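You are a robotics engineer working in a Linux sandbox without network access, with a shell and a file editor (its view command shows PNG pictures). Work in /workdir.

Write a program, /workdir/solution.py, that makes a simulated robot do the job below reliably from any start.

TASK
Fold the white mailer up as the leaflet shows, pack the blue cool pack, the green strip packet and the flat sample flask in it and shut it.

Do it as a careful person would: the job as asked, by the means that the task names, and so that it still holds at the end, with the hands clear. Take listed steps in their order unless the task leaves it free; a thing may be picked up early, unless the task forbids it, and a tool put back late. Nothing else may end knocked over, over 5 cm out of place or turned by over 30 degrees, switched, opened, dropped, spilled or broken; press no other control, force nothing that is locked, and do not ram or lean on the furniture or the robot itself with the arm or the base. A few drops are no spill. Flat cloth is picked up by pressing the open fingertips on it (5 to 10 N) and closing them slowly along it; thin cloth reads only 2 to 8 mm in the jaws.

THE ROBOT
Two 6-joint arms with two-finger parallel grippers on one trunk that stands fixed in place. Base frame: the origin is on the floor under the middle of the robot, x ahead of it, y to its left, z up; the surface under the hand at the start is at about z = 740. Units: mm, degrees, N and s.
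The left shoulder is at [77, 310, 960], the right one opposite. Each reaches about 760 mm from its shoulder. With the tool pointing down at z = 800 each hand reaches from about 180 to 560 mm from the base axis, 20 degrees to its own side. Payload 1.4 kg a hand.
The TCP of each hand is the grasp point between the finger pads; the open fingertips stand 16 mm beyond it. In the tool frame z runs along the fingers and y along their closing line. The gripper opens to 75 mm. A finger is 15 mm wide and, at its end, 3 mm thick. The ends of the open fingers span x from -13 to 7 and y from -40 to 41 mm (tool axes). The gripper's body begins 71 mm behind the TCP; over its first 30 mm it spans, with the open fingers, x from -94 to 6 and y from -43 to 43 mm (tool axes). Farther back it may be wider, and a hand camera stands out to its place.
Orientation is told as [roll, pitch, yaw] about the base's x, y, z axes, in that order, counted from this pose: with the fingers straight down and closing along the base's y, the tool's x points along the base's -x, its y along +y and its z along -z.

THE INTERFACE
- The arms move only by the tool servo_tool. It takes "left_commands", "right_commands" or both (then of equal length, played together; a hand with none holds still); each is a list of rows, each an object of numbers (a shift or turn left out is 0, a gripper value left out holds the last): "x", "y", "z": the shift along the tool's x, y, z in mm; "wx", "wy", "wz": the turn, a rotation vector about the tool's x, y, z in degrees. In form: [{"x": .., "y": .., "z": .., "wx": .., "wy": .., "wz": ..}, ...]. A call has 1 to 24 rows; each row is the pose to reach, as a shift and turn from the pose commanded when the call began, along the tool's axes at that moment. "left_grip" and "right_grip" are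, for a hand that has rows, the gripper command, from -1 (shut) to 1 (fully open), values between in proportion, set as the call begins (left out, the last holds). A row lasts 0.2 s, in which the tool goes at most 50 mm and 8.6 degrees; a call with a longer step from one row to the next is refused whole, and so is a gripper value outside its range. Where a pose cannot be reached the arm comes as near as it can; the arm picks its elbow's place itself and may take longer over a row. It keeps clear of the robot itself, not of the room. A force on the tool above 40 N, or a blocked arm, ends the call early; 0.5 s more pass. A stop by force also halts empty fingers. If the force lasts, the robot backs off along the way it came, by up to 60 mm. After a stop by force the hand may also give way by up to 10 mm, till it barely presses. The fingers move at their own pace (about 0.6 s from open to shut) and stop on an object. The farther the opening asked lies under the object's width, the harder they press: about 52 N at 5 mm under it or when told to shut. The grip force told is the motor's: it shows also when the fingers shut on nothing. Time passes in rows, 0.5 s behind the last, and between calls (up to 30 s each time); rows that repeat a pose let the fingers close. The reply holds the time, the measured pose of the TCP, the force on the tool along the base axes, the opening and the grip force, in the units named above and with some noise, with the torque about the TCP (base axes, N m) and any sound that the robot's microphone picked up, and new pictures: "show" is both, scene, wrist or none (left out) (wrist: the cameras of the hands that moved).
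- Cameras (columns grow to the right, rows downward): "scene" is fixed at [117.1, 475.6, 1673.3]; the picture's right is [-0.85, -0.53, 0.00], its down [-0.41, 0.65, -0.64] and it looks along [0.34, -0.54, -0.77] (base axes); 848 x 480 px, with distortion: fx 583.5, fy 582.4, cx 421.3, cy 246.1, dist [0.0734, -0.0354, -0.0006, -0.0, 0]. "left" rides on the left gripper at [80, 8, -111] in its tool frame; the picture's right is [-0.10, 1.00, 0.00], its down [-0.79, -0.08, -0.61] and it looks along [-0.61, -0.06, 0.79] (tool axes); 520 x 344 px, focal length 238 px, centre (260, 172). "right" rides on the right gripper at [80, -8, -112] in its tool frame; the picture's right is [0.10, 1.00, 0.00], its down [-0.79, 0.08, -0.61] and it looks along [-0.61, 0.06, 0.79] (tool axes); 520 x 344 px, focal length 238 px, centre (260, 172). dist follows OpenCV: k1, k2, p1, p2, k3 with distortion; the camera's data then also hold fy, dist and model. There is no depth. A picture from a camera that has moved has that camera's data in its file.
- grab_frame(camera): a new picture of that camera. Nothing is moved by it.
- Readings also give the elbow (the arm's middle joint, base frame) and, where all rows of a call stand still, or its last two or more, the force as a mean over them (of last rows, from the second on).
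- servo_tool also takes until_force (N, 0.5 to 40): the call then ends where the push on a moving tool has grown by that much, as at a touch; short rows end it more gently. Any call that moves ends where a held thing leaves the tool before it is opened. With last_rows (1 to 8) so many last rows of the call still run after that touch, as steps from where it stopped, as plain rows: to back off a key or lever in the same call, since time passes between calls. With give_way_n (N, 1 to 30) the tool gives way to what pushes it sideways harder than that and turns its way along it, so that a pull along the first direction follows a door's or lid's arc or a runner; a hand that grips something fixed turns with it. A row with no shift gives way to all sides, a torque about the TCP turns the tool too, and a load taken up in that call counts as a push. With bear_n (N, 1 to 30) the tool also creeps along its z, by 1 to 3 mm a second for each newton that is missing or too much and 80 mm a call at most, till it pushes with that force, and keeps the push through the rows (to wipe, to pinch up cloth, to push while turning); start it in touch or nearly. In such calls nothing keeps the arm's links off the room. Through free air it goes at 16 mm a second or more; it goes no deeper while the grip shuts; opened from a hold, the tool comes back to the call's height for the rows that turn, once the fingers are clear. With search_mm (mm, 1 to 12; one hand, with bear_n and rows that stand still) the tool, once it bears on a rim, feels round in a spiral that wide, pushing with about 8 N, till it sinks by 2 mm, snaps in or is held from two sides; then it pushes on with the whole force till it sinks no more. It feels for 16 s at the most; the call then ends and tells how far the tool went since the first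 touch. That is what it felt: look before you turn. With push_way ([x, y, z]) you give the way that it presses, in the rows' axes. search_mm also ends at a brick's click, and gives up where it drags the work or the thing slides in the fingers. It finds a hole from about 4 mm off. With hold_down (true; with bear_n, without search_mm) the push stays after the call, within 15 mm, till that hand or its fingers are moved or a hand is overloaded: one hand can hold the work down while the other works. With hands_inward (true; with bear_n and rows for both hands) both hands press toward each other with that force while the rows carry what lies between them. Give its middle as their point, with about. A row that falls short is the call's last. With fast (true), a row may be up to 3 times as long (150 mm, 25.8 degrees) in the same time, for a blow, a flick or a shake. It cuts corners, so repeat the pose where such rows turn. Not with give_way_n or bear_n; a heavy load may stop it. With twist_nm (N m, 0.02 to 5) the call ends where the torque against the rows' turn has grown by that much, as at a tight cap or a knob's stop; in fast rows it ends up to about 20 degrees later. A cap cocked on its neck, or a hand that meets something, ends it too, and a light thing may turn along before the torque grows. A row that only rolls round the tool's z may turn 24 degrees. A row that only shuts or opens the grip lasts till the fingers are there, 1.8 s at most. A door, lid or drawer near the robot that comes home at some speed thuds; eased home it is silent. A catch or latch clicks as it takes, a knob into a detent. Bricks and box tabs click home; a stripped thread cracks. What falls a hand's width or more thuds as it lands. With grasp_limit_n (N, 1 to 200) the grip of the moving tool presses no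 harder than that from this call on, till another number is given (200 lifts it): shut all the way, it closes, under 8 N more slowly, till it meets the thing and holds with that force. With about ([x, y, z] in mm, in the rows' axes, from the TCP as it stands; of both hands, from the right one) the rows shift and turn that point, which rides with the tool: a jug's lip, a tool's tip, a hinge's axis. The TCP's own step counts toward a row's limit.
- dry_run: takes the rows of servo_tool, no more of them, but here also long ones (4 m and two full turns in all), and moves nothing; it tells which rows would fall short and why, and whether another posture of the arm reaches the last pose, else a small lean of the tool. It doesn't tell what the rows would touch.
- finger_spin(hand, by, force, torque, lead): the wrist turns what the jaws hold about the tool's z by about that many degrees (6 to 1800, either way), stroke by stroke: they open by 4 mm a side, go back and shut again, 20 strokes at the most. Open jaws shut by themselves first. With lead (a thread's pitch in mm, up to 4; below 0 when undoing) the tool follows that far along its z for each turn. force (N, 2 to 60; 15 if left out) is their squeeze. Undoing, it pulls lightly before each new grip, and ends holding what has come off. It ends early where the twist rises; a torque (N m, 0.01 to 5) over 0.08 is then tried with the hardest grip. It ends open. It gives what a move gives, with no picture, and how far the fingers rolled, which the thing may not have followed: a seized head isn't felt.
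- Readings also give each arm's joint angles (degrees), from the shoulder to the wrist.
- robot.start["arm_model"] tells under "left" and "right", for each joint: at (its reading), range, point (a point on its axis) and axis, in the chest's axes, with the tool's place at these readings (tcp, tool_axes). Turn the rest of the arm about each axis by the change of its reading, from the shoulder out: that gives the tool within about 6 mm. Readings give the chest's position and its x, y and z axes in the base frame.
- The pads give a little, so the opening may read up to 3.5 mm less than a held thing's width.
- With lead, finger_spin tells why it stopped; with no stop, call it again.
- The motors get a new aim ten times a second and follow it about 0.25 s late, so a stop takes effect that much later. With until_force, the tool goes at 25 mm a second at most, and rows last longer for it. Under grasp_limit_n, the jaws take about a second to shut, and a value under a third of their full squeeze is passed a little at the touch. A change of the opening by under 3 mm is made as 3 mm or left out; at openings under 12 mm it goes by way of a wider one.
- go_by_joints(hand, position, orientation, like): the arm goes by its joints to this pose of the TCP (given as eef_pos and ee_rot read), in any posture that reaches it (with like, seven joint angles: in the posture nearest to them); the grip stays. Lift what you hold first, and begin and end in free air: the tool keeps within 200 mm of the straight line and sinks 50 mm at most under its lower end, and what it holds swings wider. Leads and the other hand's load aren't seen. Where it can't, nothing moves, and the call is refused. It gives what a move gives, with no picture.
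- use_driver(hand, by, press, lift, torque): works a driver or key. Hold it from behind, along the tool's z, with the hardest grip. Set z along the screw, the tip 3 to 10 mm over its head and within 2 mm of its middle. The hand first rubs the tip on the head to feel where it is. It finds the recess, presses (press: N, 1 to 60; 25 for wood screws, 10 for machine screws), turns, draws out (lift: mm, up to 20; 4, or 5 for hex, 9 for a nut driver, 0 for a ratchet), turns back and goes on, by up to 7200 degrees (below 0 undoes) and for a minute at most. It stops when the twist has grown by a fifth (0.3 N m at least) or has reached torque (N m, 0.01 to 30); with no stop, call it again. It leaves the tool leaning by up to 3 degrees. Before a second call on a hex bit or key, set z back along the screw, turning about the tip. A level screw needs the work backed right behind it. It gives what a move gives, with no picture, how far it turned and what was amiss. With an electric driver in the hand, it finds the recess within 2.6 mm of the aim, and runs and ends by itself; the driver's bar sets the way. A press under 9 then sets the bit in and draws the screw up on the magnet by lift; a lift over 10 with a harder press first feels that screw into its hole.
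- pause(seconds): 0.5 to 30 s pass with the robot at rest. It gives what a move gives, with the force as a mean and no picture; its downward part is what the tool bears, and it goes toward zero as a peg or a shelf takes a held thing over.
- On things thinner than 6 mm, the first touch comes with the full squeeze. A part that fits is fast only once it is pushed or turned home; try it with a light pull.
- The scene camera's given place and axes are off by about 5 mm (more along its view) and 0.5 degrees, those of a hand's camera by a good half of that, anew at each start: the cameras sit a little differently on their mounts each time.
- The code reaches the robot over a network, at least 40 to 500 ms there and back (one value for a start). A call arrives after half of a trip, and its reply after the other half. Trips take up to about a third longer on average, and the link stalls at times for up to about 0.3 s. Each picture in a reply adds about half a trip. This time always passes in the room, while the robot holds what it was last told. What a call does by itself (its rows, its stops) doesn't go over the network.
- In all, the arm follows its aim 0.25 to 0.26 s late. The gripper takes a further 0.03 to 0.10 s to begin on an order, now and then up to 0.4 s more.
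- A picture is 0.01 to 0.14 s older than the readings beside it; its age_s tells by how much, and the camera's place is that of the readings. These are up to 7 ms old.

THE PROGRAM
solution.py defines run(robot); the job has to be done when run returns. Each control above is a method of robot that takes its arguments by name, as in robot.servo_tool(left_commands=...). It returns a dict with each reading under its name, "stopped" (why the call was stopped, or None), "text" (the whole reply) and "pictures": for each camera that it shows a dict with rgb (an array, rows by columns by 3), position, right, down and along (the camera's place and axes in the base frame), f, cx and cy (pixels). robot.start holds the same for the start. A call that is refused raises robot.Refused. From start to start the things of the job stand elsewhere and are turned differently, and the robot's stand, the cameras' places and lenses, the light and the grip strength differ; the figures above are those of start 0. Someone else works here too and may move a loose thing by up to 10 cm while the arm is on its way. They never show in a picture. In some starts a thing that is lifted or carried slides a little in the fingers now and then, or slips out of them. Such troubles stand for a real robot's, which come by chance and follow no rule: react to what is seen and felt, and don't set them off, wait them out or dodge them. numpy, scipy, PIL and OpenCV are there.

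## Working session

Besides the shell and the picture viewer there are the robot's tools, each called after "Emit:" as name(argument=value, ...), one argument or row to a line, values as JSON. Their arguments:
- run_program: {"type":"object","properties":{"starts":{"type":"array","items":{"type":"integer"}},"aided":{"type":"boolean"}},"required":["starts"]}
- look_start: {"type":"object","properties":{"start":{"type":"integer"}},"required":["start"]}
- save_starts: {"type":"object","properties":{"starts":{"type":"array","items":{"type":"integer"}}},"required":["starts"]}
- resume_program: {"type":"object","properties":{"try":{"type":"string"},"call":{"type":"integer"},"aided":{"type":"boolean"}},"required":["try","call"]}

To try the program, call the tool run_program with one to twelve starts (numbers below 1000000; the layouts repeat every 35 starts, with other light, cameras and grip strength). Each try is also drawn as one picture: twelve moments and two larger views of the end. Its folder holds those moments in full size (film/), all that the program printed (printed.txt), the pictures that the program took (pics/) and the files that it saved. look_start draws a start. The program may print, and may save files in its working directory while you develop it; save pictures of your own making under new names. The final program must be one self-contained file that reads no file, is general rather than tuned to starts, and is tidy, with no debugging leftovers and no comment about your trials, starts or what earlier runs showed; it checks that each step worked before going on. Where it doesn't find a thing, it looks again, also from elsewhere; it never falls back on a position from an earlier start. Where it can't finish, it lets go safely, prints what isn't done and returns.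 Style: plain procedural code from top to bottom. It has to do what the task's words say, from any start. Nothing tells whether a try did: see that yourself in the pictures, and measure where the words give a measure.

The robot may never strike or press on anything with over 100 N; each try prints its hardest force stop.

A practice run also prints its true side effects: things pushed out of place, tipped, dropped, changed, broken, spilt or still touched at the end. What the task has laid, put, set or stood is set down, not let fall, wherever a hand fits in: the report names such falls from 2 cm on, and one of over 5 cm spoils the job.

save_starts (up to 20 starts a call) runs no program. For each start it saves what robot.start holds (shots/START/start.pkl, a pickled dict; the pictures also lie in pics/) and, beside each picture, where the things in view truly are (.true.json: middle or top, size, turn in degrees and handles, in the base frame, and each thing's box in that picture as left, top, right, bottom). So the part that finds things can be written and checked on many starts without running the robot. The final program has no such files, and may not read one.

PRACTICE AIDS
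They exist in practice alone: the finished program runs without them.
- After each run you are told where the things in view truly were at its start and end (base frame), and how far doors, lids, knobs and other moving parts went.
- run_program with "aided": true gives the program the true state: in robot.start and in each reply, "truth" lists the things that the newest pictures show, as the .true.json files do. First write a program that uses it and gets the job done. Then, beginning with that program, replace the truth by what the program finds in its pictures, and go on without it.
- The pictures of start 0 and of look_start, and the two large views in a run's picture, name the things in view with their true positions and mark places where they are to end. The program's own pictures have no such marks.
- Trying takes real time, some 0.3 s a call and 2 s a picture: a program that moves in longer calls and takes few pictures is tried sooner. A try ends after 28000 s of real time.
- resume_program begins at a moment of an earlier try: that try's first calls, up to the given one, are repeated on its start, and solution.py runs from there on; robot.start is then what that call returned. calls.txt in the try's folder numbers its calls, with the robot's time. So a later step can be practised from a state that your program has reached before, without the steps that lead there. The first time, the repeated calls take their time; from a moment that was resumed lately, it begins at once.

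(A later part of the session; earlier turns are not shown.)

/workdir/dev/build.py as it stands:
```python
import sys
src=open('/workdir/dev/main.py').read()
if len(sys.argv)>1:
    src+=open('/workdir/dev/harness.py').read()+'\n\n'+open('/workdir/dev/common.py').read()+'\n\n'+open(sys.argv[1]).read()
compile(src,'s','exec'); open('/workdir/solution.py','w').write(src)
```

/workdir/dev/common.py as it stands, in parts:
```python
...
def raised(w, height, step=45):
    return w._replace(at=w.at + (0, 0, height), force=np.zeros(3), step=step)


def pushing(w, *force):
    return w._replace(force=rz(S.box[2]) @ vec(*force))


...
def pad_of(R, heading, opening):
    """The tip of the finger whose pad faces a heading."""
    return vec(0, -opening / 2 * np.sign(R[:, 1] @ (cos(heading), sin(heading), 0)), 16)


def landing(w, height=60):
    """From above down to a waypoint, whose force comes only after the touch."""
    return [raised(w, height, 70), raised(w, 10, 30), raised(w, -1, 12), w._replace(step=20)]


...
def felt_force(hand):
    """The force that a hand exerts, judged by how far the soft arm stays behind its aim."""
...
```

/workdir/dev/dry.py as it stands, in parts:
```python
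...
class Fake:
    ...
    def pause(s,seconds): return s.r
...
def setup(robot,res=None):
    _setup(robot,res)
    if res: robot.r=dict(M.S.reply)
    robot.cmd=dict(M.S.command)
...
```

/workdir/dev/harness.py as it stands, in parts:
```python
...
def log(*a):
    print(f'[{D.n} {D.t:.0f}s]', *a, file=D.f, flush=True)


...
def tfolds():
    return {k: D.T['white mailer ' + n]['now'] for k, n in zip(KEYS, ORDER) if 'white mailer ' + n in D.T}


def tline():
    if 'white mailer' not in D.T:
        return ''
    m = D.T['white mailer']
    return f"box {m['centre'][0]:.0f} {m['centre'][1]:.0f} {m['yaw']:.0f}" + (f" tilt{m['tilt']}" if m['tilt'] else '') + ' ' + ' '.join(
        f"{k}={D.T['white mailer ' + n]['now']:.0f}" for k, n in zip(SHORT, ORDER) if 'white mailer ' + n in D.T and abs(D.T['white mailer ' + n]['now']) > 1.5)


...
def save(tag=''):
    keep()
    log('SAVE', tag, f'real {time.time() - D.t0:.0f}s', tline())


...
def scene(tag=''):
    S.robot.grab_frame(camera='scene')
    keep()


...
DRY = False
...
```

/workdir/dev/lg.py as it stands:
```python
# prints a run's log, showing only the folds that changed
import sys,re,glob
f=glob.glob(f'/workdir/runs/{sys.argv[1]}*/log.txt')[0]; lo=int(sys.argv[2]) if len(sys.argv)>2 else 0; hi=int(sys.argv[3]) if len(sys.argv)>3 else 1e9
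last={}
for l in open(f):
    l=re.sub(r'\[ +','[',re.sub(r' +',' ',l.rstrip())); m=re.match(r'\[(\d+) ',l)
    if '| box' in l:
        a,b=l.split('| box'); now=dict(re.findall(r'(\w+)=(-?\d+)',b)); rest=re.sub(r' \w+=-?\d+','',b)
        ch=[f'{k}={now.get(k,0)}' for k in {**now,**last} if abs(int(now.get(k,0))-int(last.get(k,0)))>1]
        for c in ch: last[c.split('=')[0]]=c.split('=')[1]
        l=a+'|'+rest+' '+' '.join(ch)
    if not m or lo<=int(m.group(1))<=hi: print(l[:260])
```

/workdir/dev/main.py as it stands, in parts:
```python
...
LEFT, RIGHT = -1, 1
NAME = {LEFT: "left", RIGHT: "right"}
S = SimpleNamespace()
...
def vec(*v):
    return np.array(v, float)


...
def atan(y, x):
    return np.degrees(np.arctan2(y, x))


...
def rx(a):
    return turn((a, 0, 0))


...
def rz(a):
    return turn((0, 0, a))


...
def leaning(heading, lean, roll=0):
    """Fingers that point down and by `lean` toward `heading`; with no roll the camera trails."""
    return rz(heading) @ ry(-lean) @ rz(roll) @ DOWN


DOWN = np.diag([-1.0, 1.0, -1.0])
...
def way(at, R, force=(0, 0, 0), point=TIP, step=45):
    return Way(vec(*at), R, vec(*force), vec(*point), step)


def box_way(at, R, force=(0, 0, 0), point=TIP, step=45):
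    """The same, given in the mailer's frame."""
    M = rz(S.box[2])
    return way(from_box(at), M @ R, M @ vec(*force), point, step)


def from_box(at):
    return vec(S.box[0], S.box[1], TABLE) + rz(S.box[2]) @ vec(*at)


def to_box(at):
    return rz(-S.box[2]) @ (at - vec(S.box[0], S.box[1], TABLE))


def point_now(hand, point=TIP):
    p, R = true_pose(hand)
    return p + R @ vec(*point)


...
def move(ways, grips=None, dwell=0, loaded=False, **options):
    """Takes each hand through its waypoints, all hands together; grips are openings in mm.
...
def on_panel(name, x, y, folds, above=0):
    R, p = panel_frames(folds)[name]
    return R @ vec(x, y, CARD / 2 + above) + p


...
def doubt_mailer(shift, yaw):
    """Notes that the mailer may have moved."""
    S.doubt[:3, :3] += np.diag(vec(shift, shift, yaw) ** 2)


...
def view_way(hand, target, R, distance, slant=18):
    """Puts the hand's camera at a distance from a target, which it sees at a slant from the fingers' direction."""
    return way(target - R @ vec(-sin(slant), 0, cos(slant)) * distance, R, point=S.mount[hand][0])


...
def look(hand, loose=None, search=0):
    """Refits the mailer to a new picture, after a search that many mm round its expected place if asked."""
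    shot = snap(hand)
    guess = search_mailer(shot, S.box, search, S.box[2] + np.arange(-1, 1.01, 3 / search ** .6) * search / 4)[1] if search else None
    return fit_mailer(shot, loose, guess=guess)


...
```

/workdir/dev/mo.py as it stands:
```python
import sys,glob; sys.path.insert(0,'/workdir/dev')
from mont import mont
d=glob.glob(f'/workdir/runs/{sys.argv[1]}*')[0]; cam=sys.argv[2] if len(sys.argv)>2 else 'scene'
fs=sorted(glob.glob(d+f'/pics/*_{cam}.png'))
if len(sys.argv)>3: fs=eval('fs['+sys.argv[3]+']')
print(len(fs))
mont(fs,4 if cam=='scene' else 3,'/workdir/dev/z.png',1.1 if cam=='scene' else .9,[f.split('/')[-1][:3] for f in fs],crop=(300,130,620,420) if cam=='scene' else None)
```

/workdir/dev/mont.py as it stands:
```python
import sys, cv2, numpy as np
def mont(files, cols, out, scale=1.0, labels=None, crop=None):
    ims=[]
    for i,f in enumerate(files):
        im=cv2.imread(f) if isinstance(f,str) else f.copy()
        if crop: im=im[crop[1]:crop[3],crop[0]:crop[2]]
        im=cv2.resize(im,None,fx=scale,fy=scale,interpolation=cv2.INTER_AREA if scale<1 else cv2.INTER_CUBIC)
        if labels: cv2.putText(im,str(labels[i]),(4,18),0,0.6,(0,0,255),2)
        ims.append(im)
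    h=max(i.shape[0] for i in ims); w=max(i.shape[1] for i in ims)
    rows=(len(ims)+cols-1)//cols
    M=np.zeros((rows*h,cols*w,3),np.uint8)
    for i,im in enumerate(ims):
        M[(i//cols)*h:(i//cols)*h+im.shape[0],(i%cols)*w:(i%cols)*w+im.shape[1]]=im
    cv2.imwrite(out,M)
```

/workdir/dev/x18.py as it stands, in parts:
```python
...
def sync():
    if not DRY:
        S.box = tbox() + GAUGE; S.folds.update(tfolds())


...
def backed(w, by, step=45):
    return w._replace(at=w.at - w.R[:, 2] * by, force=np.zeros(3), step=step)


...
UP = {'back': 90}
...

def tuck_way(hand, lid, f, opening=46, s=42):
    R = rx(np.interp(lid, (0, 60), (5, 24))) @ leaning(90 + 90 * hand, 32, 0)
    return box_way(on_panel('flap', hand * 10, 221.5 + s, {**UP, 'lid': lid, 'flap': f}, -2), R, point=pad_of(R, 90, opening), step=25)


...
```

View /workdir/dev/z.png

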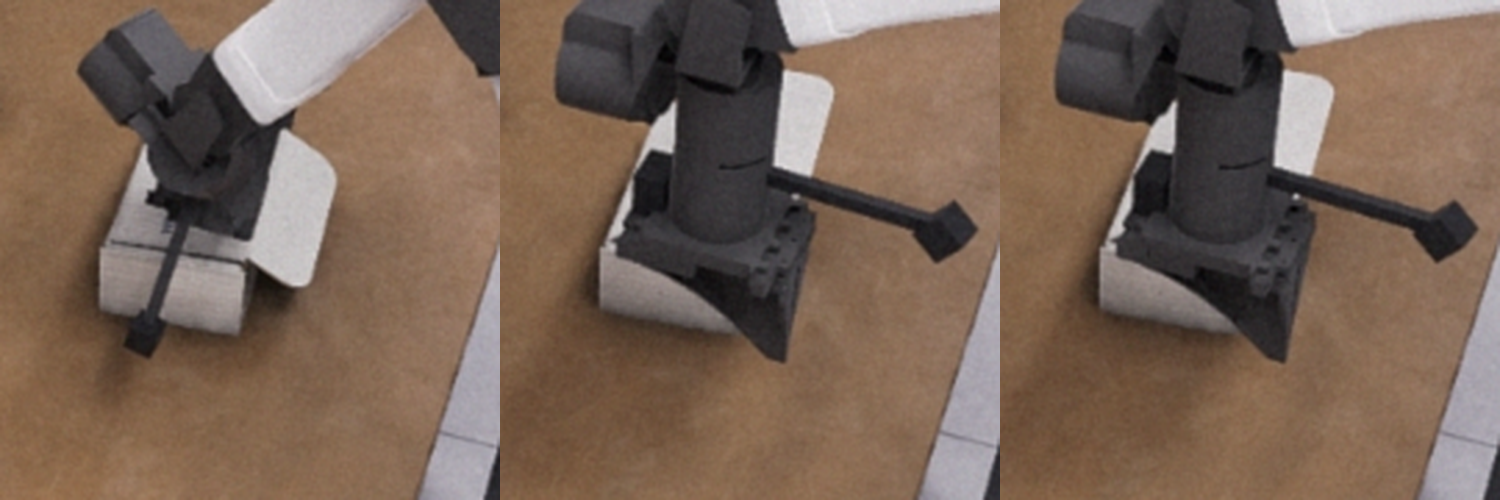

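```bash
cd /workdir/dev && python - <<'E'
s=open('x18.py').read()
s=s[:s.index('def tuck_way')]
s+='''def tuck_way(hand, lid, f):
    R = rx(5) @ leaning(90 + 90 * hand, 32, 0)
    return box_way(on_panel('flap', hand * 35, 265.5, {**UP, 'lid': lid, 'flap': f}, -2), R, point=pad_of(R, 90, 54), step=25)


def corner_way(hand, lid):
    R = rx(np.interp(lid, (15, 55, 70), (5, 30, 33))) @ leaning(90 + 90 * hand, 32, 0)
    return box_way(on_panel('lid', hand * 35, 175, {**UP, 'lid': lid}, -1.3), R, point=pad_of(R, -90, 54), step=20)


def lid_angle(hand):
    at = to_box(point_now(hand, S.aim[hand].point))
    return atan(54 - at[1], at[2] - 64.3) + 1.5


def top_way(hand, lid, press=0):
    return box_way(on_panel('lid', hand * 58, 200, {**UP, 'lid': lid}, -1.3), rx((lid - 90) / 3) @ leaning(90 + 90 * hand, 48, 0), rx((lid - 90) / 2) @ vec(0, 0, -press), step=20)


def follow(hand, w, most, more=(0, 0, 0)):
    force = felt_force(hand) + rz(S.box[2]) @ vec(*more)
    move({hand: [w._replace(force=force * min(1, most / np.linalg.norm(force)))]})


def run(robot):
    setup(robot, ('046_start27', 306))
    sync()
    start = tuck_way(RIGHT, 0, 30)
    move({RIGHT: [box_way((150, 25, 240), leaning(180, 40, 0), step=70), backed(start, 25), start]}, {LEFT: 0, RIGHT: 54})
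    for lid, f in ((3, 50), (7, 66), (11, 82), (14, 96), (15, 108), (15, 118)):
        follow(RIGHT, tuck_way(RIGHT, lid, f), 6)
    scene()
    save('caught')
    for lid in (18, 25, 32, 39, 46, 52, 58, 63, 67, 67, 67):
        follow(RIGHT, corner_way(RIGHT, lid), 11, (0, -.2, -.5))
        log('lid', lid_angle(RIGHT), np.linalg.norm((to_box(point_now(RIGHT, S.aim[RIGHT].point)) - (0, 54, 64.3))[1:]))
        if lid_angle(RIGHT) > 64:
            break
    scene()
    save('entered')
    w = top_way(LEFT, 62)
    move({LEFT: [box_way((-130, 0, 150), leaning(0, 48, 0), step=70), raised(w, 25), w, top_way(LEFT, 70, 6)]})
    move({LEFT: [top_way(LEFT, 76, 8)], RIGHT: [raised(S.aim[RIGHT], 0)]})
    scene()
    move({RIGHT: [backed(S.aim[RIGHT], 70)]})
    move({LEFT: [top_way(LEFT, 90, 12)], RIGHT: [box_way((300, 0, 190), leaning(180, 20, 0))]}, dwell=3)
    scene()
    save('pressed')
    S.robot.pause(seconds=12)
    log(tline())
    move({LEFT: [raised(S.aim[LEFT], 0), raised(S.aim[LEFT], 80), way((230, 480, 930), DOWN)]})
    scene()
    S.robot.pause(seconds=5)
    scene()
    save('shut')
'''
open('x19.py','w').write(s)
E
python build.py x19.py && python dry.py
```

```text
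sim time 26.900000000000002 calls 335
```

Emit:
resume_program(
  try="047_start27",
  call=306,
  aided=true,
)

```text
start 27: the program ran to its end; ended at 460 s after 32 calls; force stops 0; side effects: kit box lid is still touched; kit box flap is still touched; picture: runs/049_start27/film.png
truly, at the start (base frame, mm): white mailer middle [361.0, 37.0, 741.0], turned -91.0 degrees; blue cool pack middle [421.0, 439.0, 748.0], turned 39.0 degrees; white mailer inside top [365.0, 37.0, 743.0], turned -91.0 degrees; green strip packet middle [592.0, 240.0, 748.0], turned -155.0 degrees; flat sample flask middle [461.0, -242.0, 750.0], turned 96.0 degrees; white mailer left inner wall middle [364.0, 236.0, 741.0], turned to 0.0 degrees (shut 90.0, open 0.0); white mailer right outer wall middle [359.0, -93.0, 741.0], turned to -0.0 degrees (shut 90.0, open 0.0); white mailer right front ear middle [275.0, -80.0, 741.0], turned to -0.0 degrees (shut 90.0, open 0.0); white mailer right wall top middle [359.0, -128.0, 741.0], turned to 0.0 degrees (shut 90.0, open 0.0); white mailer left wall top middle [363.0, 202.0, 741.0], turned to 0.0 degrees (shut 90.0, open 0.0); white mailer right inner wall middle [358.0, -162.0, 741.0], turned to 0.0 degrees (shut 90.0, open 0.0); white mailer left outer wall middle [363.0, 167.0, 741.0], turned to -0.0 degrees (shut 90.0, open 0.0); white mailer right back ear middle [443.0, -83.0, 741.0], turned to 0.0 degrees (shut 90.0, open 0.0); white mailer front wall middle [276.0, 38.0, 741.0], turned to 0.0 degrees (shut 90.0, open 0.0); white mailer left front ear middle [278.0, 157.0, 741.0], turned to -0.0 degrees (shut 90.0, open 0.0); white mailer left back ear middle [447.0, 155.0, 741.0], turned to 0.0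 degrees (shut 90.0, open 0.0)
truly, at the end (base frame, mm): white mailer middle [367.0, -316.0, 834.0], turned -88.0 degrees; blue cool pack middle [426.0, 432.0, 748.0], turned 38.0 degrees; white mailer inside top [371.0, -316.0, 834.0], turned -88.0 degrees; green strip packet middle [364.0, -303.0, 842.0], turned 95.0 degrees; flat sample flask middle [400.0, -287.0, 839.0], turned 92.0 degrees; white mailer right lid wing middle [420.0, -374.0, 950.0], turned to 95.1 degrees (shut 90.0, open 0.0); white mailer lid middle [440.0, -291.0, 928.0], turned to 12.5 degrees (shut 90.0, open 0.0); white mailer tuck flap middle [416.0, -280.0, 976.0], turned to 98.8 degrees (shut 90.0, open 0.0); white mailer right wall top middle [388.0, -394.0, 915.0], turned to 82.3 degrees (shut 90.0, open 0.0); white mailer right inner wall middle [379.0, -397.0, 886.0], turned to 97.0 degrees (shut 90.0, open 0.0); white mailer right outer wall middle [379.0, -404.0, 886.0], turned to 89.6 degrees (shut 90.0, open 0.0); white mailer back wall middle [428.0, -311.0, 848.0], turned to 90.2 degrees (shut 90.0, open 0.0); white mailer right front ear middle [349.0, -400.0, 893.0], turned to 89.5 degrees (shut 90.0, open 0.0); white mailer front wall middle [324.0, -306.0, 879.0], turned to 89.5 degrees (shut 90.0, open 0.0); white mailer left lid wing middle [415.0, -208.0, 910.0], turned to 93.7 degrees (shut 90.0, open 0.0); white mailer left wall top middle [382.0, -209.0, 870.0], turned to 88.8 degrees (shut 90.0, open 0.0)
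truly, parts that move: white mailer left inner wall turns from 90 (shut) to 0 (open) degrees: 0 at the start, 0 to 90.5 on the way, 90.5 at the end; white mailer right outer wall turns from 90 (shut) to 0 (open) degrees: -0 at the start, -0 to 89.6 on the way, 89.6 at the end; white mailer right front ear turns from 90 (shut) to 0 (open) degrees: -0 at the start, -0 to 89.5 on the way, 89.5 at the end; white mailer right wall top turns from 90 (shut) to 0 (open) degrees: 0 at the start, 0 to 82.3 on the way, 82.3 at the end; white mailer left wall top turns from 90 (shut) to 0 (open) degrees: 0 at the start, 0 to 88.8 on the way, 88.8 at the end; white mailer right inner wall turns from 90 (shut) to 0 (open) degrees: 0 at the start, 0 to 97 on the way, 97 at the end; white mailer left outer wall turns from 90 (shut) to 0 (open) degrees: -0 at the start, -0 to 89.6 on the way, 89.6 at the end; white mailer right back ear turns from 90 (shut) to 0 (open) degrees: 0 at the start, 0 to 0 on the way, 0 at the end
```

```bash
cd /workdir/dev && python lg.py 049 | cut -c1-170; python mo.py 049
```

```text
[307 417s] L aim[-200 30 190] tip[-201 29 187] f[0 0 1] w0 R aim[35 61 210] tip[32 61 213] f[0 0 0] w54 | 418 -21 -88 F=90 B=91 Tk=45 lfe=90 lbe=90 lO=90 lT=89 lI=90 lW=9
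[308 418s] R aim[35 41 199] tip[34 44 197] f[1 -1 0] w54 | 417 -21 -88 Lid=4 Tk=48
[309 419s] R aim[35 27 185] tip[34 31 190] f[1 -1 0] w54 | 417 -21 -88 Lid=9 Tk=53
[310 420s] R aim[35 17 169] tip[35 16 172] f[0 -1 -1] w54 | 417 -21 -88 Lid=15 Tk=70
[311 421s] R aim[35 14 155] tip[35 9 158] f[0 0 -3] w54 | 417 -21 -88 Lid=20 Tk=85
[312 421s] R aim[35 16 145] tip[35 9 147] f[0 1 -4] w54 | 417 -21 -88 Lid=22 Tk=99
[313 422s] R aim[35 20 139] tip[34 15 132] f[0 2 -2] w53 | 423 -21 -86 Lid=15 Tk=116
[314 422s] SAVE caught real 19s box 423 -21 -86 F=90 B=91 Lid=15 Tk=117 lfe=90 lbe=90 lO=90 lT=89 lI=90 lW=94 rfe=90 rbe=90 rO=90 rT=82 rI=97 rW=95
[315 423s] R aim[35 11 117] tip[31 22 120] f[1 0 -2] w54 | 424 -20 -87 Lid=10
[315 423s] lid 6.7235360121521035 60.09249498582468
[316 424s] R aim[35 4 112] tip[33 14 115] f[2 -2 -2] w54 | 423 -21 -87 Lid=16
[316 424s] lid 14.849467915088399 58.50427846635914
[317 425s] R aim[35 -2 107] tip[36 4 108] f[2 -3 -2] w54 | 414 -21 -89 Lid=19
[317 425s] lid 26.674387010600256 56.80467865980819
[318 426s] R aim[35 -7 101] tip[34 2 106] f[2 -5 -2] w54 | 407 -20 -89 STOP stopped in row 1 (right hand): the held thing left the tool; the commanded pose Lid=16 Tk=111
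[319 427s] L aim[-200 30 190] tip[-201 29 190] f[0 0 0] w0 R aim[35 -7 101] tip[38 -10 101] f[1 -3 -3] w54 | 398 -23 -90 Lid=18
[319 427s] lid 41.98921132919181 59.258938196594926
[320 428s] R aim[35 -11 94] tip[37 -13 95] f[0 -2 -5] w54 | 398 -23 -90 Lid=23
[320 428s] lid 46.454843082039005 59.569347092423676
[321 428s] R aim[35 -15 88] tip[37 -15 90] f[-1 -1 -6] w54 | 398 -23 -90 Lid=28
[321 428s] lid 51.31115346383379 59.082418878602866
[322 429s] R aim[35 -18 82] tip[37 -17 86] f[-2 0 -9] w54 | 398 -23 -90 Lid=31
[322 429s] lid 54.73176375401146 59.3076047629377
[323 430s] R aim[35 -20 78] tip[36 -18 80] f[-3 0 -10] w55 | 397 -23 -90 Lid=34
[323 430s] lid 59.742341182651074 57.84287414201163
[324 431s] R aim[35 -22 74] tip[36 -19 77] f[-3 1 -12] w55 | 397 -23 -90 Lid=36
[324 431s] lid 62.636278639264624 57.62218426066209
[325 432s] R aim[35 -22 74] tip[36 -19 77] f[-4 1 -12] w55 | 397 -23 -90 
[325 432s] lid 62.771411163427906 57.662697539853696
[326 432s] R aim[35 -22 74] tip[36 -19 77] f[-4 1 -12] w55 | 397 -23 -90 
[326 432s] lid 62.63656047393836 57.62309005590373
[327 432s] SAVE entered real 55s box 397 -23 -90 F=90 B=91 Lid=36 Tk=112 lfe=90 lbe=90 lO=90 lT=89 lI=90 lW=94 rfe=90 rbe=90 rO=90 rT=82 rI=97 rW=95
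[328 434s] L aim[-58 -24 94] tip[-56 0 102] f[0 -4 -7] w0 | 397 -23 -89 
[329 435s] L aim[-58 -26 86] tip[-60 1 88] f[0 -5 -7] w0 R aim[35 -22 74] tip[35 -18 80] f[-1 1 -2] w54 | 389 -23 -86 Tk=115
[331 436s] R aim[72 -53 124] tip[75 -67 116] f[-1 4 -2] w55 | 350 -69 -88 tilt10 Lid=16 Tk=99
[332 439s] L aim[-58 -29 66] tip[-93 -64 23] f[5 3 -8] w0 R aim[300 0 190] tip[304 -5 189] f[-1 1 0] w55 | 367 -316 -88 tilt22 Lid=12
[333 439s] SAVE pressed real 84s box 367 -316 -88 tilt22 F=90 B=90 Lid=12 Tk=99 lfe=90 lbe=90 lO=90 lT=89 lI=90 lW=94 rfe=90 rbe=90 rO=90 rT=82 rI=97 rW=95
[334 451s] box 367 -316 -88 tilt22 F=90 B=90 Lid=12 Tk=99 lfe=90 lbe=90 lO=90 lT=89 lI=90 lW=94 rfe=90 rbe=90 rO=90 rT=82 rI=97 rW=95
[335 455s] L aim[-498 -169 190] tip[-496 -169 189] f[0 0 0] w0 | 367 -316 -88 tilt22 
[338 460s] SAVE shut real 155s box 367 -316 -88 tilt22 F=90 B=90 Lid=12 Tk=99 lfe=90 lbe=90 lO=90 lT=89 lI=90 lW=94 rfe=90 rbe=90 rO=90 rT=82 rI=97 rW=95
7
```

View /workdir/dev/z.png

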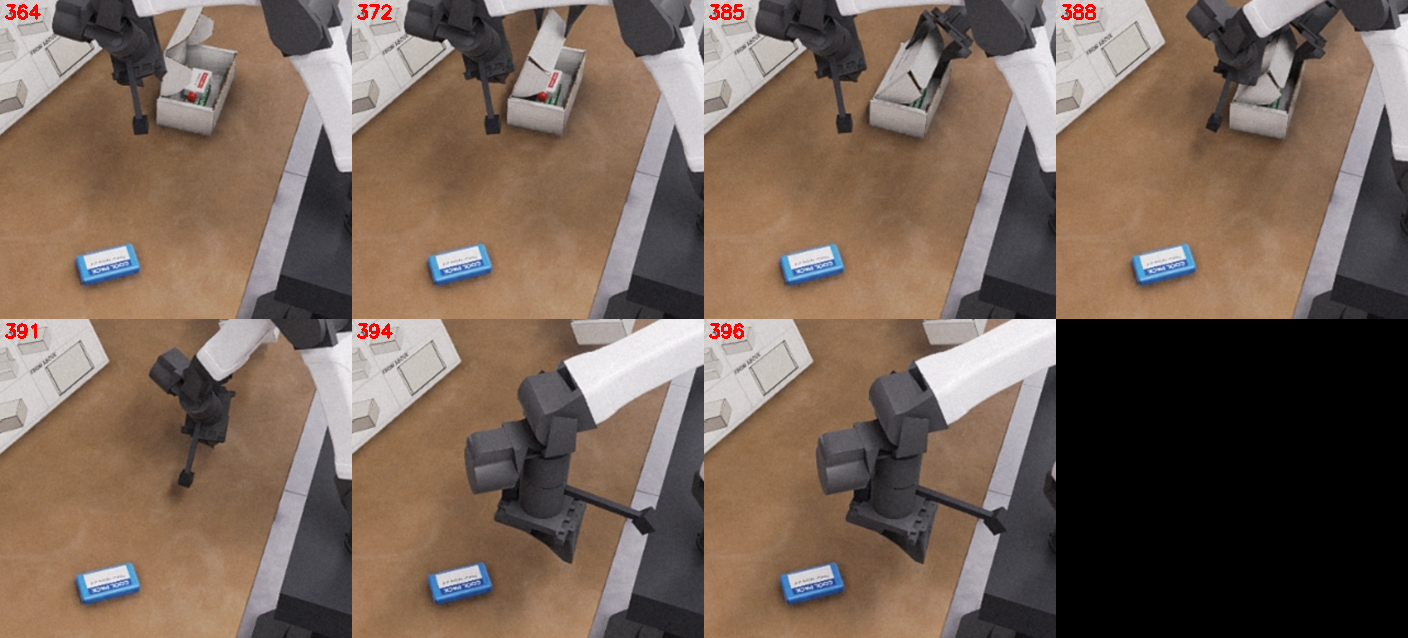

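```bash
cd /workdir/dev && python - <<'E'
s=open('x18.py').read()
s=s[:s.index('def tuck_way')]
s+='''def tuck_way(hand, lid, f):
    R = rx(np.interp(lid, (0, 20), (5, 13))) @ leaning(90 + 90 * hand, 32, 0)
    return box_way(on_panel('flap', hand * 25, 267.5, {**UP, 'lid': lid, 'flap': f}, -2), R, point=pad_of(R, 90, 50), step=25)


def corner_way(hand, lid):
    L = (20, 40, 60)
    R = rx(np.interp(lid, L, (14, 31, 37))) @ leaning(90 + 90 * hand, 32, 0)
    return box_way(on_panel('lid', hand * 25, np.interp(lid, L, (193, 189, 179)), {**UP, 'lid': lid}, -1.3), R, point=pad_of(R, -90, 50), step=20)


def lid_angle(hand):
    at = to_box(point_now(hand, S.aim[hand].point))
    return atan(54 - at[1], at[2] - 64.3) + 1.5


def top_way(hand, lid, press=0):
    return box_way(on_panel('lid', hand * 58, 203, {**UP, 'lid': lid}, -1.3), rx((lid - 90) / 3) @ leaning(90 + 90 * hand, 48, 0), rx((lid - 90) / 3) @ vec(0, 0, -press), step=20)


def bear(hand, w, least, most):
    force = rz(-S.box[2]) @ felt_force(hand)
    down = np.clip(-force[2], least, most)
    move({hand: [pushing(w, 0, np.clip(force[1], -down / 3, down / 5), -down)]})


def run(robot):
    setup(robot, ('046_start27', 306))
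    sync()
    start = tuck_way(RIGHT, 0, 30)
    move({RIGHT: [box_way((150, 25, 240), leaning(180, 40, 0), step=70), backed(start, 25), start]}, {LEFT: 0, RIGHT: 50})
    for lid, f in ((3, 50), (8, 62), (14, 78), (19, 94), (20, 107), (20, 118)):
        bear(RIGHT, tuck_way(RIGHT, lid, f), 0, 5)
    scene()
    save('caught')
    for lid in (24, 31, 38, 45, 52, 58, 62, 62):
        bear(RIGHT, corner_way(RIGHT, lid), 1.5 + lid / 12, 11)
        log('lid', lid_angle(RIGHT), np.linalg.norm((to_box(point_now(RIGHT, S.aim[RIGHT].point)) - (0, 54, 64.3))[1:]))
    scene()
    save('entered')
    if not DRY and tfolds()['lid'] < 48: return
    w = top_way(LEFT, 52)
    move({LEFT: [box_way((-130, 0, 160), leaning(0, 48, 0), step=70), raised(w, 25), w, top_way(LEFT, 62, 6)]})
    move({LEFT: [top_way(LEFT, 70, 8)], RIGHT: [raised(S.aim[RIGHT], 0)]})
    move({LEFT: [top_way(LEFT, 78, 10)]})
    scene()
    save('down')
    move({RIGHT: [backed(S.aim[RIGHT], 70, 20)]}, {RIGHT: 62})
    move({LEFT: [top_way(LEFT, 90, 13)], RIGHT: [box_way((300, 0, 190), leaning(180, 20, 0))]}, dwell=3)
    scene()
    save('pressed')
    S.robot.pause(seconds=5)
    log(tline())
    move({LEFT: [raised(S.aim[LEFT], 0), raised(S.aim[LEFT], 80), way((230, 480, 930), DOWN)]})
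    scene()
    S.robot.pause(seconds=3)
    scene()
    save('shut')
'''
open('x20.py','w').write(s)
E
python build.py x20.py && python dry.py
```

```text
sim time 27.3 calls 335
```

Emit:
resume_program(
  try="047_start27",
  call=306,
  aided=true,
)

```text
start 27: the program ran to its end; ended at 448 s after 29 calls; force stops 0; side effects: none; picture: runs/050_start27/film.png
truly, at the start (base frame, mm): white mailer middle [361.0, 37.0, 741.0], turned -91.0 degrees; blue cool pack middle [421.0, 439.0, 748.0], turned 39.0 degrees; white mailer inside top [365.0, 37.0, 743.0], turned -91.0 degrees; green strip packet middle [592.0, 240.0, 748.0], turned -155.0 degrees; flat sample flask middle [461.0, -242.0, 750.0], turned 96.0 degrees; white mailer left inner wall middle [364.0, 236.0, 741.0], turned to 0.0 degrees (shut 90.0, open 0.0); white mailer right outer wall middle [359.0, -93.0, 741.0], turned to -0.0 degrees (shut 90.0, open 0.0); white mailer right front ear middle [275.0, -80.0, 741.0], turned to -0.0 degrees (shut 90.0, open 0.0); white mailer right wall top middle [359.0, -128.0, 741.0], turned to 0.0 degrees (shut 90.0, open 0.0); white mailer left wall top middle [363.0, 202.0, 741.0], turned to 0.0 degrees (shut 90.0, open 0.0); white mailer right inner wall middle [358.0, -162.0, 741.0], turned to 0.0 degrees (shut 90.0, open 0.0); white mailer left outer wall middle [363.0, 167.0, 741.0], turned to -0.0 degrees (shut 90.0, open 0.0); white mailer right back ear middle [443.0, -83.0, 741.0], turned to 0.0 degrees (shut 90.0, open 0.0); white mailer front wall middle [276.0, 38.0, 741.0], turned to 0.0 degrees (shut 90.0, open 0.0); white mailer left front ear middle [278.0, 157.0, 741.0], turned to -0.0 degrees (shut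 90.0, open 0.0); white mailer left back ear middle [447.0, 155.0, 741.0], turned to 0.0 degrees (shut 90.0, open 0.0)
truly, at the end (base frame, mm): white mailer middle [453.0, -36.0, 741.0], turned -82.0 degrees; blue cool pack middle [426.0, 432.0, 748.0], turned 38.0 degrees; white mailer inside top [457.0, -35.0, 743.0], turned -82.0 degrees; green strip packet middle [447.0, -28.0, 751.0], turned 100.0 degrees; flat sample flask middle [455.0, -42.0, 770.0], turned 98.0 degrees; white mailer right lid wing middle [464.0, -120.0, 826.0], turned to 95.1 degrees (shut 90.0, open 0.0); white mailer right wall top middle [465.0, -130.0, 805.0], turned to 82.3 degrees (shut 90.0, open 0.0); white mailer right front ear middle [436.0, -134.0, 772.0], turned to 89.5 degrees (shut 90.0, open 0.0); white mailer right outer wall middle [466.0, -134.0, 773.0], turned to 89.6 degrees (shut 90.0, open 0.0); white mailer right inner wall middle [465.0, -127.0, 774.0], turned to 97.0 degrees (shut 90.0, open 0.0); white mailer tuck flap middle [405.0, -42.0, 879.0], turned to 46.8 degrees (shut 90.0, open 0.0); white mailer lid middle [469.0, -34.0, 842.0], turned to 43.5 degrees (shut 90.0, open 0.0); white mailer front wall middle [399.0, -43.0, 773.0], turned to 90.2 degrees (shut 90.0, open 0.0); white mailer back wall middle [506.0, -29.0, 773.0], turned to 90.8 degrees (shut 90.0, open 0.0); white mailer left lid wing middle [441.0, 49.0, 826.0], turned to 93.7 degrees (shut 90.0, open 0.0); white mailer left wall top middle [440.0, 58.0, 805.0], turned to 88.8 degrees (shut 90.0, open 0.0)
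truly, parts that move: white mailer left inner wall turns from 90 (shut) to 0 (open) degrees: 0 at the start, 0 to 90.5 on the way, 90.5 at the end; white mailer right outer wall turns from 90 (shut) to 0 (open) degrees: -0 at the start, -0 to 89.6 on the way, 89.6 at the end; white mailer right front ear turns from 90 (shut) to 0 (open) degrees: -0 at the start, -0 to 89.5 on the way, 89.5 at the end; white mailer right wall top turns from 90 (shut) to 0 (open) degrees: 0 at the start, 0 to 82.3 on the way, 82.3 at the end; white mailer left wall top turns from 90 (shut) to 0 (open) degrees: 0 at the start, 0 to 88.8 on the way, 88.8 at the end; white mailer right inner wall turns from 90 (shut) to 0 (open) degrees: 0 at the start, 0 to 97 on the way, 97 at the end; white mailer left outer wall turns from 90 (shut) to 0 (open) degrees: -0 at the start, -0 to 89.6 on the way, 89.6 at the end; white mailer right back ear turns from 90 (shut) to 0 (open) degrees: 0 at the start, 0 to 0 on the way, 0 at the end
```

```bash
cd /workdir/dev && python lg.py 050 | cut -c1-150; python mo.py 050
```

```text
[307 417s] L aim[-200 30 190] tip[-201 29 187] f[0 0 1] w0 R aim[25 58 212] tip[22 57 214] f[0 0 0] w51 | 418 -21 -88 F=90 B=91 Tk=45 lfe=90 lbe=90 lO
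[308 418s] R aim[25 38 201] tip[22 41 200] f[1 -1 0] w51 | 417 -21 -88 Lid=4 Tk=47
[309 419s] R aim[25 22 189] tip[21 28 193] f[1 -1 0] w51 | 412 -23 -91 Lid=7 Tk=51
[310 420s] R aim[25 7 171] tip[20 15 181] f[0 -1 -2] w51 | 412 -23 -91 Lid=14 Tk=63
[311 420s] R aim[25 1 152] tip[20 -2 158] f[0 0 -3] w51 | 412 -23 -91 Lid=25 Tk=84
[312 421s] R aim[25 5 142] tip[21 -4 143] f[0 2 -4] w51 | 414 -23 -90 Lid=30 Tk=99
[313 422s] R aim[25 10 135] tip[24 0 126] f[1 2 -2] w51 | 440 -25 -87 Lid=44 Tk=82
[314 422s] SAVE caught real 18s box 440 -25 -87 F=90 B=91 Lid=45 Tk=82 lfe=90 lbe=90 lO=90 lT=89 lI=90 lW=94 rfe=90 rbe=90 rO=90 rT=82 rI=97 rW=95
[315 423s] R aim[25 1 126] tip[28 -10 112] f[1 1 -1] w51 | 445 -26 -86 Lid=52 Tk=76
[315 423s] lid 37.952510295822485 66.76792454497976
[316 423s] R aim[25 -6 118] tip[28 -17 103] f[1 0 -1] w51 | 446 -26 -86 Lid=58 Tk=72
[316 423s] lid 46.85555518103785 66.97355035236964
[317 424s] R aim[25 -11 110] tip[31 -26 90] f[1 0 -2] w51 | 446 -26 -86 Lid=67 Tk=63
[317 424s] lid 59.21671251063304 67.39947671117869
[318 425s] R aim[25 -15 101] tip[34 -32 79] f[0 1 -3] w51 | 444 -28 -86 Lid=74 Tk=56
[318 425s] lid 69.09796937334963 69.37221264899738
[319 426s] R aim[25 -18 92] tip[37 -35 67] f[0 2 -3] w51 | 444 -28 -86 Lid=81 Tk=50
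[319 426s] lid 79.00303203693885 68.55564799730931
[320 427s] R aim[25 -19 84] tip[38 -35 59] f[0 2 -4] w51 | 444 -28 -86 Lid=86 Tk=47
[320 427s] lid 84.993367747554 68.46782224914973
[321 427s] R aim[25 -20 80] tip[37 -35 58] f[-1 2 -5] w51 | 444 -28 -86 
[321 427s] lid 85.72688905999911 68.75949276467264
[322 428s] R aim[25 -20 80] tip[37 -35 58] f[-1 2 -5] w51 | 444 -28 -86 
[322 428s] lid 85.72688905999911 68.75949276467264
[323 428s] SAVE entered real 36s box 444 -28 -86 F=90 B=91 Lid=86 Tk=48 lfe=90 lbe=90 lO=90 lT=89 lI=90 lW=94 rfe=90 rbe=90 rO=90 rT=82 rI=97 rW=95
[324 430s] L aim[-58 -21 106] tip[-74 -40 78] f[1 1 -1] w0 | 444 -28 -86 
[325 431s] L aim[-58 -26 95] tip[-81 -54 57] f[2 1 -2] w0 R aim[25 -20 80] tip[33 -28 65] f[0 0 2] w51 | 450 -25 -86 Lid=83 Tk=51
[326 432s] L aim[-58 -30 83] tip[-87 -65 38] f[3 2 -4] w0 | 451 -24 -86 
[327 432s] SAVE down real 47s box 451 -24 -86 F=90 B=91 Lid=82 Tk=51 lfe=90 lbe=90 lO=90 lT=89 lI=90 lW=94 rfe=90 rbe=90 rO=90 rT=82 rI=97 rW=95
[328 433s] R aim[62 -56 127] tip[61 -55 126] f[1 -1 1] w62 | 453 -25 -86 Lid=56
[329 436s] L aim[-58 -32 66] tip[-98 -73 15] f[6 4 -8] w0 R aim[300 0 190] tip[300 -1 189] f[0 0 0] w62 | 453 -25 -86 
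[330 436s] SAVE pressed real 61s box 453 -25 -86 F=90 B=91 Lid=57 Tk=50 lfe=90 lbe=90 lO=90 lT=89 lI=90 lW=94 rfe=90 rbe=90 rO=90 rT=82 rI=97 rW=95
[331 441s] box 453 -25 -86 F=90 B=91 Lid=57 Tk=50 lfe=90 lbe=90 lO=90 lT=89 lI=90 lW=94 rfe=90 rbe=90 rO=90 rT=82 rI=97 rW=95
[332 445s] L aim[-498 -169 190] tip[-499 -169 190] f[0 0 0] w0 | 453 -36 -82 Lid=44 Tk=47
[335 448s] SAVE shut real 88s box 453 -36 -82 F=90 B=91 Lid=44 Tk=47 lfe=90 lbe=90 lO=90 lT=89 lI=90 lW=94 rfe=90 rbe=90 rO=90 rT=82 rI=97 rW=95
7
```

```bash
cd /workdir/dev
python - <<'E'
s=open('x20.py').read()
s=s[:s.index('def tuck_way')]
s+='''def tuck_way(hand, lid, f):
    R = rx(5) @ leaning(90 + 90 * hand, 32, 0)
    return box_way(on_panel('flap', hand * 10, 264.5, {**UP, 'lid': lid, 'flap': f}, -2), R, point=pad_of(R, 90, 50), step=25)


def corner_way(hand, lid):
    L = (15, 40, 60)
    R = rx(np.interp(lid, L, (8, 29, 37))) @ leaning(90 + 90 * hand, 32, 0)
    return box_way(on_panel('lid', hand * 10, np.interp(lid, L, (191, 187, 179)), {**UP, 'lid': lid}, -1.3), R, point=pad_of(R, -90, 50), step=20)


def lid_angle(hand):
    at = to_box(point_now(hand, S.aim[hand].point))
    return atan(54 - at[1], at[2] - 64.3) + 1.5


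def top_way(hand, lid, press=0):
    return box_way(on_panel('lid', hand * 62, 195, {**UP, 'lid': lid}, -1.3), rx((lid - 90) / 3) @ leaning(90 + 90 * hand, 55, 0), rx((lid - 90) / 2.5) @ vec(0, 0, -press), (7, 0, 16), 20)


def wall_way(hand, press=0):
    return box_way((hand * 96, -5, 65.6), leaning(90 + 90 * hand, 62, 0), (0, 0, -press), (7, 0, 16))


def bear(hand, w, least, most):
    force = rz(-S.box[2]) @ felt_force(hand)
    down = np.clip(-force[2], least, most)
    move({hand: [pushing(w, 0, np.clip(force[1], -down / 2, down / 2), -down)]})


def box_view(hand):
    return view_way(hand, from_box((hand * 65, 0, 60)), rz(S.box[2]) @ leaning(90 + 75 * hand, 18, 0), 330)._replace(step=70)


def run(robot):
    setup(robot, ('046_start27', 306))
    sync()
    move({h: [box_view(h)] for h in NAME}, {h: 0 for h in NAME}, dwell=1)
    doubt_mailer(8, 3)
    for h in NAME:
        look(h, {'lid': 8, 'flap': 12})
    start = tuck_way(RIGHT, 0, 30)
    move({RIGHT: [box_way((150, 25, 240), leaning(180, 40, 0), step=70), backed(start, 25), start], LEFT: landing(wall_way(LEFT, 12), 40)}, {LEFT: 0, RIGHT: 50})
    scene()
    for lid, f in ((2, 50), (5, 66), (9, 82), (12, 96), (13, 108), (14, 118)):
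        bear(RIGHT, tuck_way(RIGHT, lid, f), 0, 6)
    scene()
    save('caught')
    if not DRY and tfolds()['flap'] < 100: return
    for lid in (18, 25, 32, 39, 46, 52, 58, 62, 62):
        bear(RIGHT, corner_way(RIGHT, lid), 1 + lid / 14, 10)
        log('lid', lid_angle(RIGHT), np.linalg.norm((to_box(point_now(RIGHT, S.aim[RIGHT].point)) - (0, 54, 64.3))[1:]))
    scene()
    save('entered')
    if not DRY and tfolds()['lid'] < 44: return
    w = top_way(LEFT, 50)
    move({LEFT: [wall_way(LEFT), box_way((-115, -5, 140), leaning(0, 58, 0)), raised(w, 15), w, top_way(LEFT, 60, 5)]})
    move({LEFT: [top_way(LEFT, 70, 7)], RIGHT: [raised(S.aim[RIGHT], 0)]})
    move({LEFT: [top_way(LEFT, 78, 9)]})
    scene()
    save('down')
    move({RIGHT: [backed(S.aim[RIGHT], 70, 20)]}, {RIGHT: 62})
    move({LEFT: [top_way(LEFT, 90, 13)], RIGHT: [box_way((300, 0, 190), leaning(180, 20, 0))]}, dwell=3)
    scene()
    save('pressed')
    S.robot.pause(seconds=5)
    log(tline())
    move({LEFT: [raised(S.aim[LEFT], 0), raised(S.aim[LEFT], 80), way((230, 480, 930), DOWN)]})
    scene()
    S.robot.pause(seconds=3)
    scene()
    save('shut')
'''
open('x21.py','w').write(s)
E
python build.py x21.py && python dry.py
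```

```text
sim time 29.7 calls 338
```

Emit:
resume_program(
  try="047_start27",
  call=306,
  aided=true,
)

```text
start 27: the program ran to its end; ended at 453 s after 35 calls; force stops 0; side effects: none; picture: runs/051_start27/film.png
truly, at the start (base frame, mm): white mailer middle [361.0, 37.0, 741.0], turned -91.0 degrees; blue cool pack middle [421.0, 439.0, 748.0], turned 39.0 degrees; white mailer inside top [365.0, 37.0, 743.0], turned -91.0 degrees; green strip packet middle [592.0, 240.0, 748.0], turned -155.0 degrees; flat sample flask middle [461.0, -242.0, 750.0], turned 96.0 degrees; white mailer left inner wall middle [364.0, 236.0, 741.0], turned to 0.0 degrees (shut 90.0, open 0.0); white mailer right outer wall middle [359.0, -93.0, 741.0], turned to -0.0 degrees (shut 90.0, open 0.0); white mailer right front ear middle [275.0, -80.0, 741.0], turned to -0.0 degrees (shut 90.0, open 0.0); white mailer right wall top middle [359.0, -128.0, 741.0], turned to 0.0 degrees (shut 90.0, open 0.0); white mailer left wall top middle [363.0, 202.0, 741.0], turned to 0.0 degrees (shut 90.0, open 0.0); white mailer right inner wall middle [358.0, -162.0, 741.0], turned to 0.0 degrees (shut 90.0, open 0.0); white mailer left outer wall middle [363.0, 167.0, 741.0], turned to -0.0 degrees (shut 90.0, open 0.0); white mailer right back ear middle [443.0, -83.0, 741.0], turned to 0.0 degrees (shut 90.0, open 0.0); white mailer front wall middle [276.0, 38.0, 741.0], turned to 0.0 degrees (shut 90.0, open 0.0); white mailer left front ear middle [278.0, 157.0, 741.0], turned to -0.0 degrees (shut 90.0, open 0.0); white mailer left back ear middle [447.0, 155.0, 741.0], turned to 0.0 degrees (shut 90.0, open 0.0)
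truly, at the end (base frame, mm): white mailer middle [399.0, -51.0, 741.0], turned -88.0 degrees; blue cool pack middle [426.0, 432.0, 748.0], turned 38.0 degrees; white mailer inside top [403.0, -51.0, 743.0], turned -88.0 degrees; green strip packet middle [393.0, -44.0, 751.0], turned 93.0 degrees; flat sample flask middle [398.0, -58.0, 770.0], turned 89.0 degrees; white mailer right wall top middle [403.0, -146.0, 805.0], turned to 82.3 degrees (shut 90.0, open 0.0); white mailer right lid wing middle [399.0, -136.0, 793.0], turned to 95.1 degrees (shut 90.0, open 0.0); white mailer right outer wall middle [403.0, -150.0, 773.0], turned to 89.6 degrees (shut 90.0, open 0.0); white mailer right inner wall middle [403.0, -143.0, 774.0], turned to 97.0 degrees (shut 90.0, open 0.0); white mailer right front ear middle [372.0, -147.0, 772.0], turned to 89.5 degrees (shut 90.0, open 0.0); white mailer lid middle [401.0, -51.0, 816.0], turned to 76.8 degrees (shut 90.0, open 0.0); white mailer tuck flap middle [349.0, -53.0, 799.0], turned to 99.9 degrees (shut 90.0, open 0.0); white mailer back wall middle [453.0, -49.0, 773.0], turned to 90.9 degrees (shut 90.0, open 0.0); white mailer front wall middle [345.0, -53.0, 773.0], turned to 88.8 degrees (shut 90.0, open 0.0); white mailer left lid wing middle [393.0, 34.0, 793.0], turned to 93.8 degrees (shut 90.0, open 0.0); white mailer left wall top middle [396.0, 44.0, 805.0], turned to 88.8 degrees (shut 90.0, open 0.0)
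truly, parts that move: white mailer left inner wall turns from 90 (shut) to 0 (open) degrees: 0 at the start, 0 to 90.5 on the way, 90.5 at the end; white mailer right outer wall turns from 90 (shut) to 0 (open) degrees: -0 at the start, -0 to 89.6 on the way, 89.6 at the end; white mailer right front ear turns from 90 (shut) to 0 (open) degrees: -0 at the start, -0 to 89.5 on the way, 89.5 at the end; white mailer right wall top turns from 90 (shut) to 0 (open) degrees: 0 at the start, 0 to 82.3 on the way, 82.3 at the end; white mailer left wall top turns from 90 (shut) to 0 (open) degrees: 0 at the start, 0 to 88.9 on the way, 88.8 at the end; white mailer right inner wall turns from 90 (shut) to 0 (open) degrees: 0 at the start, 0 to 97 on the way, 97 at the end; white mailer left outer wall turns from 90 (shut) to 0 (open) degrees: -0 at the start, -0 to 90.4 on the way, 90.4 at the end; white mailer right back ear turns from 90 (shut) to 0 (open) degrees: 0 at the start, 0 to 0 on the way, 0 at the end
```

```bash
cd /workdir/dev && python lg.py 051 | cut -c1-170; python mo.py 051
```

```text
[307 416s] L aim[-146 -30 235] tip[-145 -30 230] f[0 0 1] w0 R aim[144 -31 234] tip[145 -32 233] f[0 0 0] w0 | 418 -21 -88 F=90 B=91 Tk=45 lfe=90 lbe=90 lO=90 lT=89 lI=90
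[308 416s] FIT L 124 dbox [2.2 3.2 3.1] err [0.2 12.2 3.1] dtcp [0.1 -0.1 0.1] wob [-0. -0.1 0.6 0.2 -0.3 -0.1] lid=2/1.3 flap=45/44.6
[309 416s] FIT R 133 dbox [-2.5 -1.4 -0.3] err [-2.3 10.9 2.8] dtcp [0.1 0.6 0.1] wob [0.6 0.7 0.9 0.1 -0.4 -0.1] lid=2/1.3 flap=32/44.6
[310 419s] L aim[-93 -5 72] tip[-95 -10 65] f[0 0 -11] w0 R aim[10 59 209] tip[8 58 209] f[0 0 0] w50 | 418 -21 -88 
[312 420s] R aim[10 43 199] tip[7 45 197] f[1 -1 1] w50 | 418 -21 -88 Lid=4 Tk=47
[313 421s] R aim[10 30 186] tip[6 37 190] f[1 -1 0] w50 | 418 -21 -88 Lid=8 Tk=49
[314 421s] R aim[10 20 171] tip[6 27 181] f[0 -1 -2] w50 | 418 -21 -88 Lid=12 Tk=62
[315 422s] R aim[10 16 157] tip[6 14 165] f[0 0 -3] w50 | 418 -21 -88 Lid=19 Tk=77
[316 423s] R aim[10 18 148] tip[7 11 152] f[0 1 -5] w50 | 418 -21 -88 Lid=22 Tk=93
[317 424s] R aim[10 20 141] tip[6 10 138] f[1 2 -5] w50 | 418 -21 -88 Lid=27 Tk=113
[318 424s] SAVE caught real 26s box 418 -21 -88 F=90 B=91 Lid=27 Tk=113 lfe=90 lbe=90 lO=90 lT=89 lI=90 lW=94 rfe=90 rbe=90 rO=90 rT=82 rI=97 rW=95
[319 425s] R aim[10 8 130] tip[9 3 119] f[1 2 -2] w50 | 418 -21 -88 Lid=24 Tk=123
[319 425s] lid 26.02711246242911 64.4021605102362
[320 425s] R aim[10 1 123] tip[9 5 120] f[1 0 -1] w50 | 418 -21 -88 Lid=20
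[320 425s] lid 23.53835285167855 67.306917478968
[321 426s] R aim[10 -6 116] tip[10 0 114] f[1 -3 -1] w51 | 418 -21 -88 Lid=26
[321 426s] lid 29.3338659548307 67.1654065368179
[322 427s] R aim[10 -11 108] tip[10 -7 108] f[1 -3 -3] w51 | 418 -21 -88 Lid=32
[322 427s] lid 36.65850917757631 67.77426674695579
[323 428s] R aim[10 -15 99] tip[10 -11 102] f[0 -3 -4] w51 | 418 -21 -88 Lid=37 Tk=121
[323 428s] lid 42.2900542851269 67.5704352708085
[324 428s] R aim[10 -17 92] tip[10 -13 97] f[-1 -2 -6] w51 | 418 -21 -88 Lid=41
[324 428s] lid 46.37762216848361 66.76010719851682
[325 429s] R aim[10 -19 84] tip[10 -14 89] f[0 -2 -7] w51 | 418 -21 -88 Lid=46 Tk=123
[325 429s] lid 52.127630714432925 62.85296582856445
[326 430s] R aim[10 -20 80] tip[10 -16 85] f[-1 -2 -8] w52 | 418 -21 -88 Lid=49
[326 430s] lid 55.841711950637674 62.15977182301042
[327 431s] R aim[10 -20 80] tip[11 -16 83] f[0 -1 -9] w52 | 418 -21 -88 
[327 431s] lid 57.29020823179149 61.61060209511653
[328 431s] SAVE entered real 57s box 418 -21 -88 F=90 B=91 Lid=50 Tk=123 lfe=90 lbe=90 lO=90 lT=89 lI=90 lW=94 rfe=90 rbe=90 rO=90 rT=82 rI=97 rW=95
[329 434s] L aim[-58 -12 110] tip[-62 -16 93] f[-1 -2 -1] w0 | 418 -22 -86 STOP stopped in row 8 (right hand): the held thing left the tool; the commanded pose Lid=70 Tk=
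[330 435s] L aim[-58 -12 110] tip[-66 -22 96] f[1 0 -3] w0 R aim[10 -20 80] tip[13 -27 71] f[0 -1 -7] w49 | 418 -21 -86 tilt1 F=88 Tk=116
[331 435s] L aim[-58 -18 98] tip[-65 -25 87] f[1 0 -6] w0 R aim[10 -20 80] tip[11 -25 74] f[0 0 0] w50 | 418 -22 -86 Lid=75 Tk=118
[332 436s] L aim[-58 -22 88] tip[-65 -31 77] f[1 0 -8] w0 | 418 -22 -86 Lid=82 Tk=124
[333 436s] SAVE down real 80s box 418 -22 -86 F=88 B=91 Lid=82 Tk=124 lfe=90 lbe=90 lO=90 lT=89 lI=90 lW=94 rfe=90 rbe=90 rO=90 rT=82 rI=97 rW=95
[334 438s] R aim[47 -56 127] tip[48 -59 123] f[0 0 1] w61 | 399 -44 -88 Lid=77 Tk=100
[335 440s] L aim[-58 -24 71] tip[-70 -33 64] f[4 2 -15] w0 R aim[300 0 190] tip[300 -3 188] f[0 0 1] w61 | 400 -47 -88 
[336 440s] SAVE pressed real 94s box 400 -47 -88 F=89 B=91 Lid=77 Tk=100 lfe=90 lbe=90 lO=90 lT=89 lI=90 lW=94 rfe=90 rbe=90 rO=90 rT=82 rI=97 rW=95
[337 446s] box 400 -47 -88 F=89 B=91 Lid=77 Tk=100 lfe=90 lbe=90 lO=90 lT=89 lI=90 lW=94 rfe=90 rbe=90 rO=90 rT=82 rI=97 rW=95
[338 449s] L aim[-504 -144 190] tip[-504 -147 195] f[0 0 -2] w0 | 399 -51 -88 
[341 453s] SAVE shut real 122s box 399 -51 -88 F=89 B=91 Lid=77 Tk=100 lfe=90 lbe=90 lO=90 lT=89 lI=90 lW=94 rfe=90 rbe=90 rO=90 rT=82 rI=97 rW=95
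8
```

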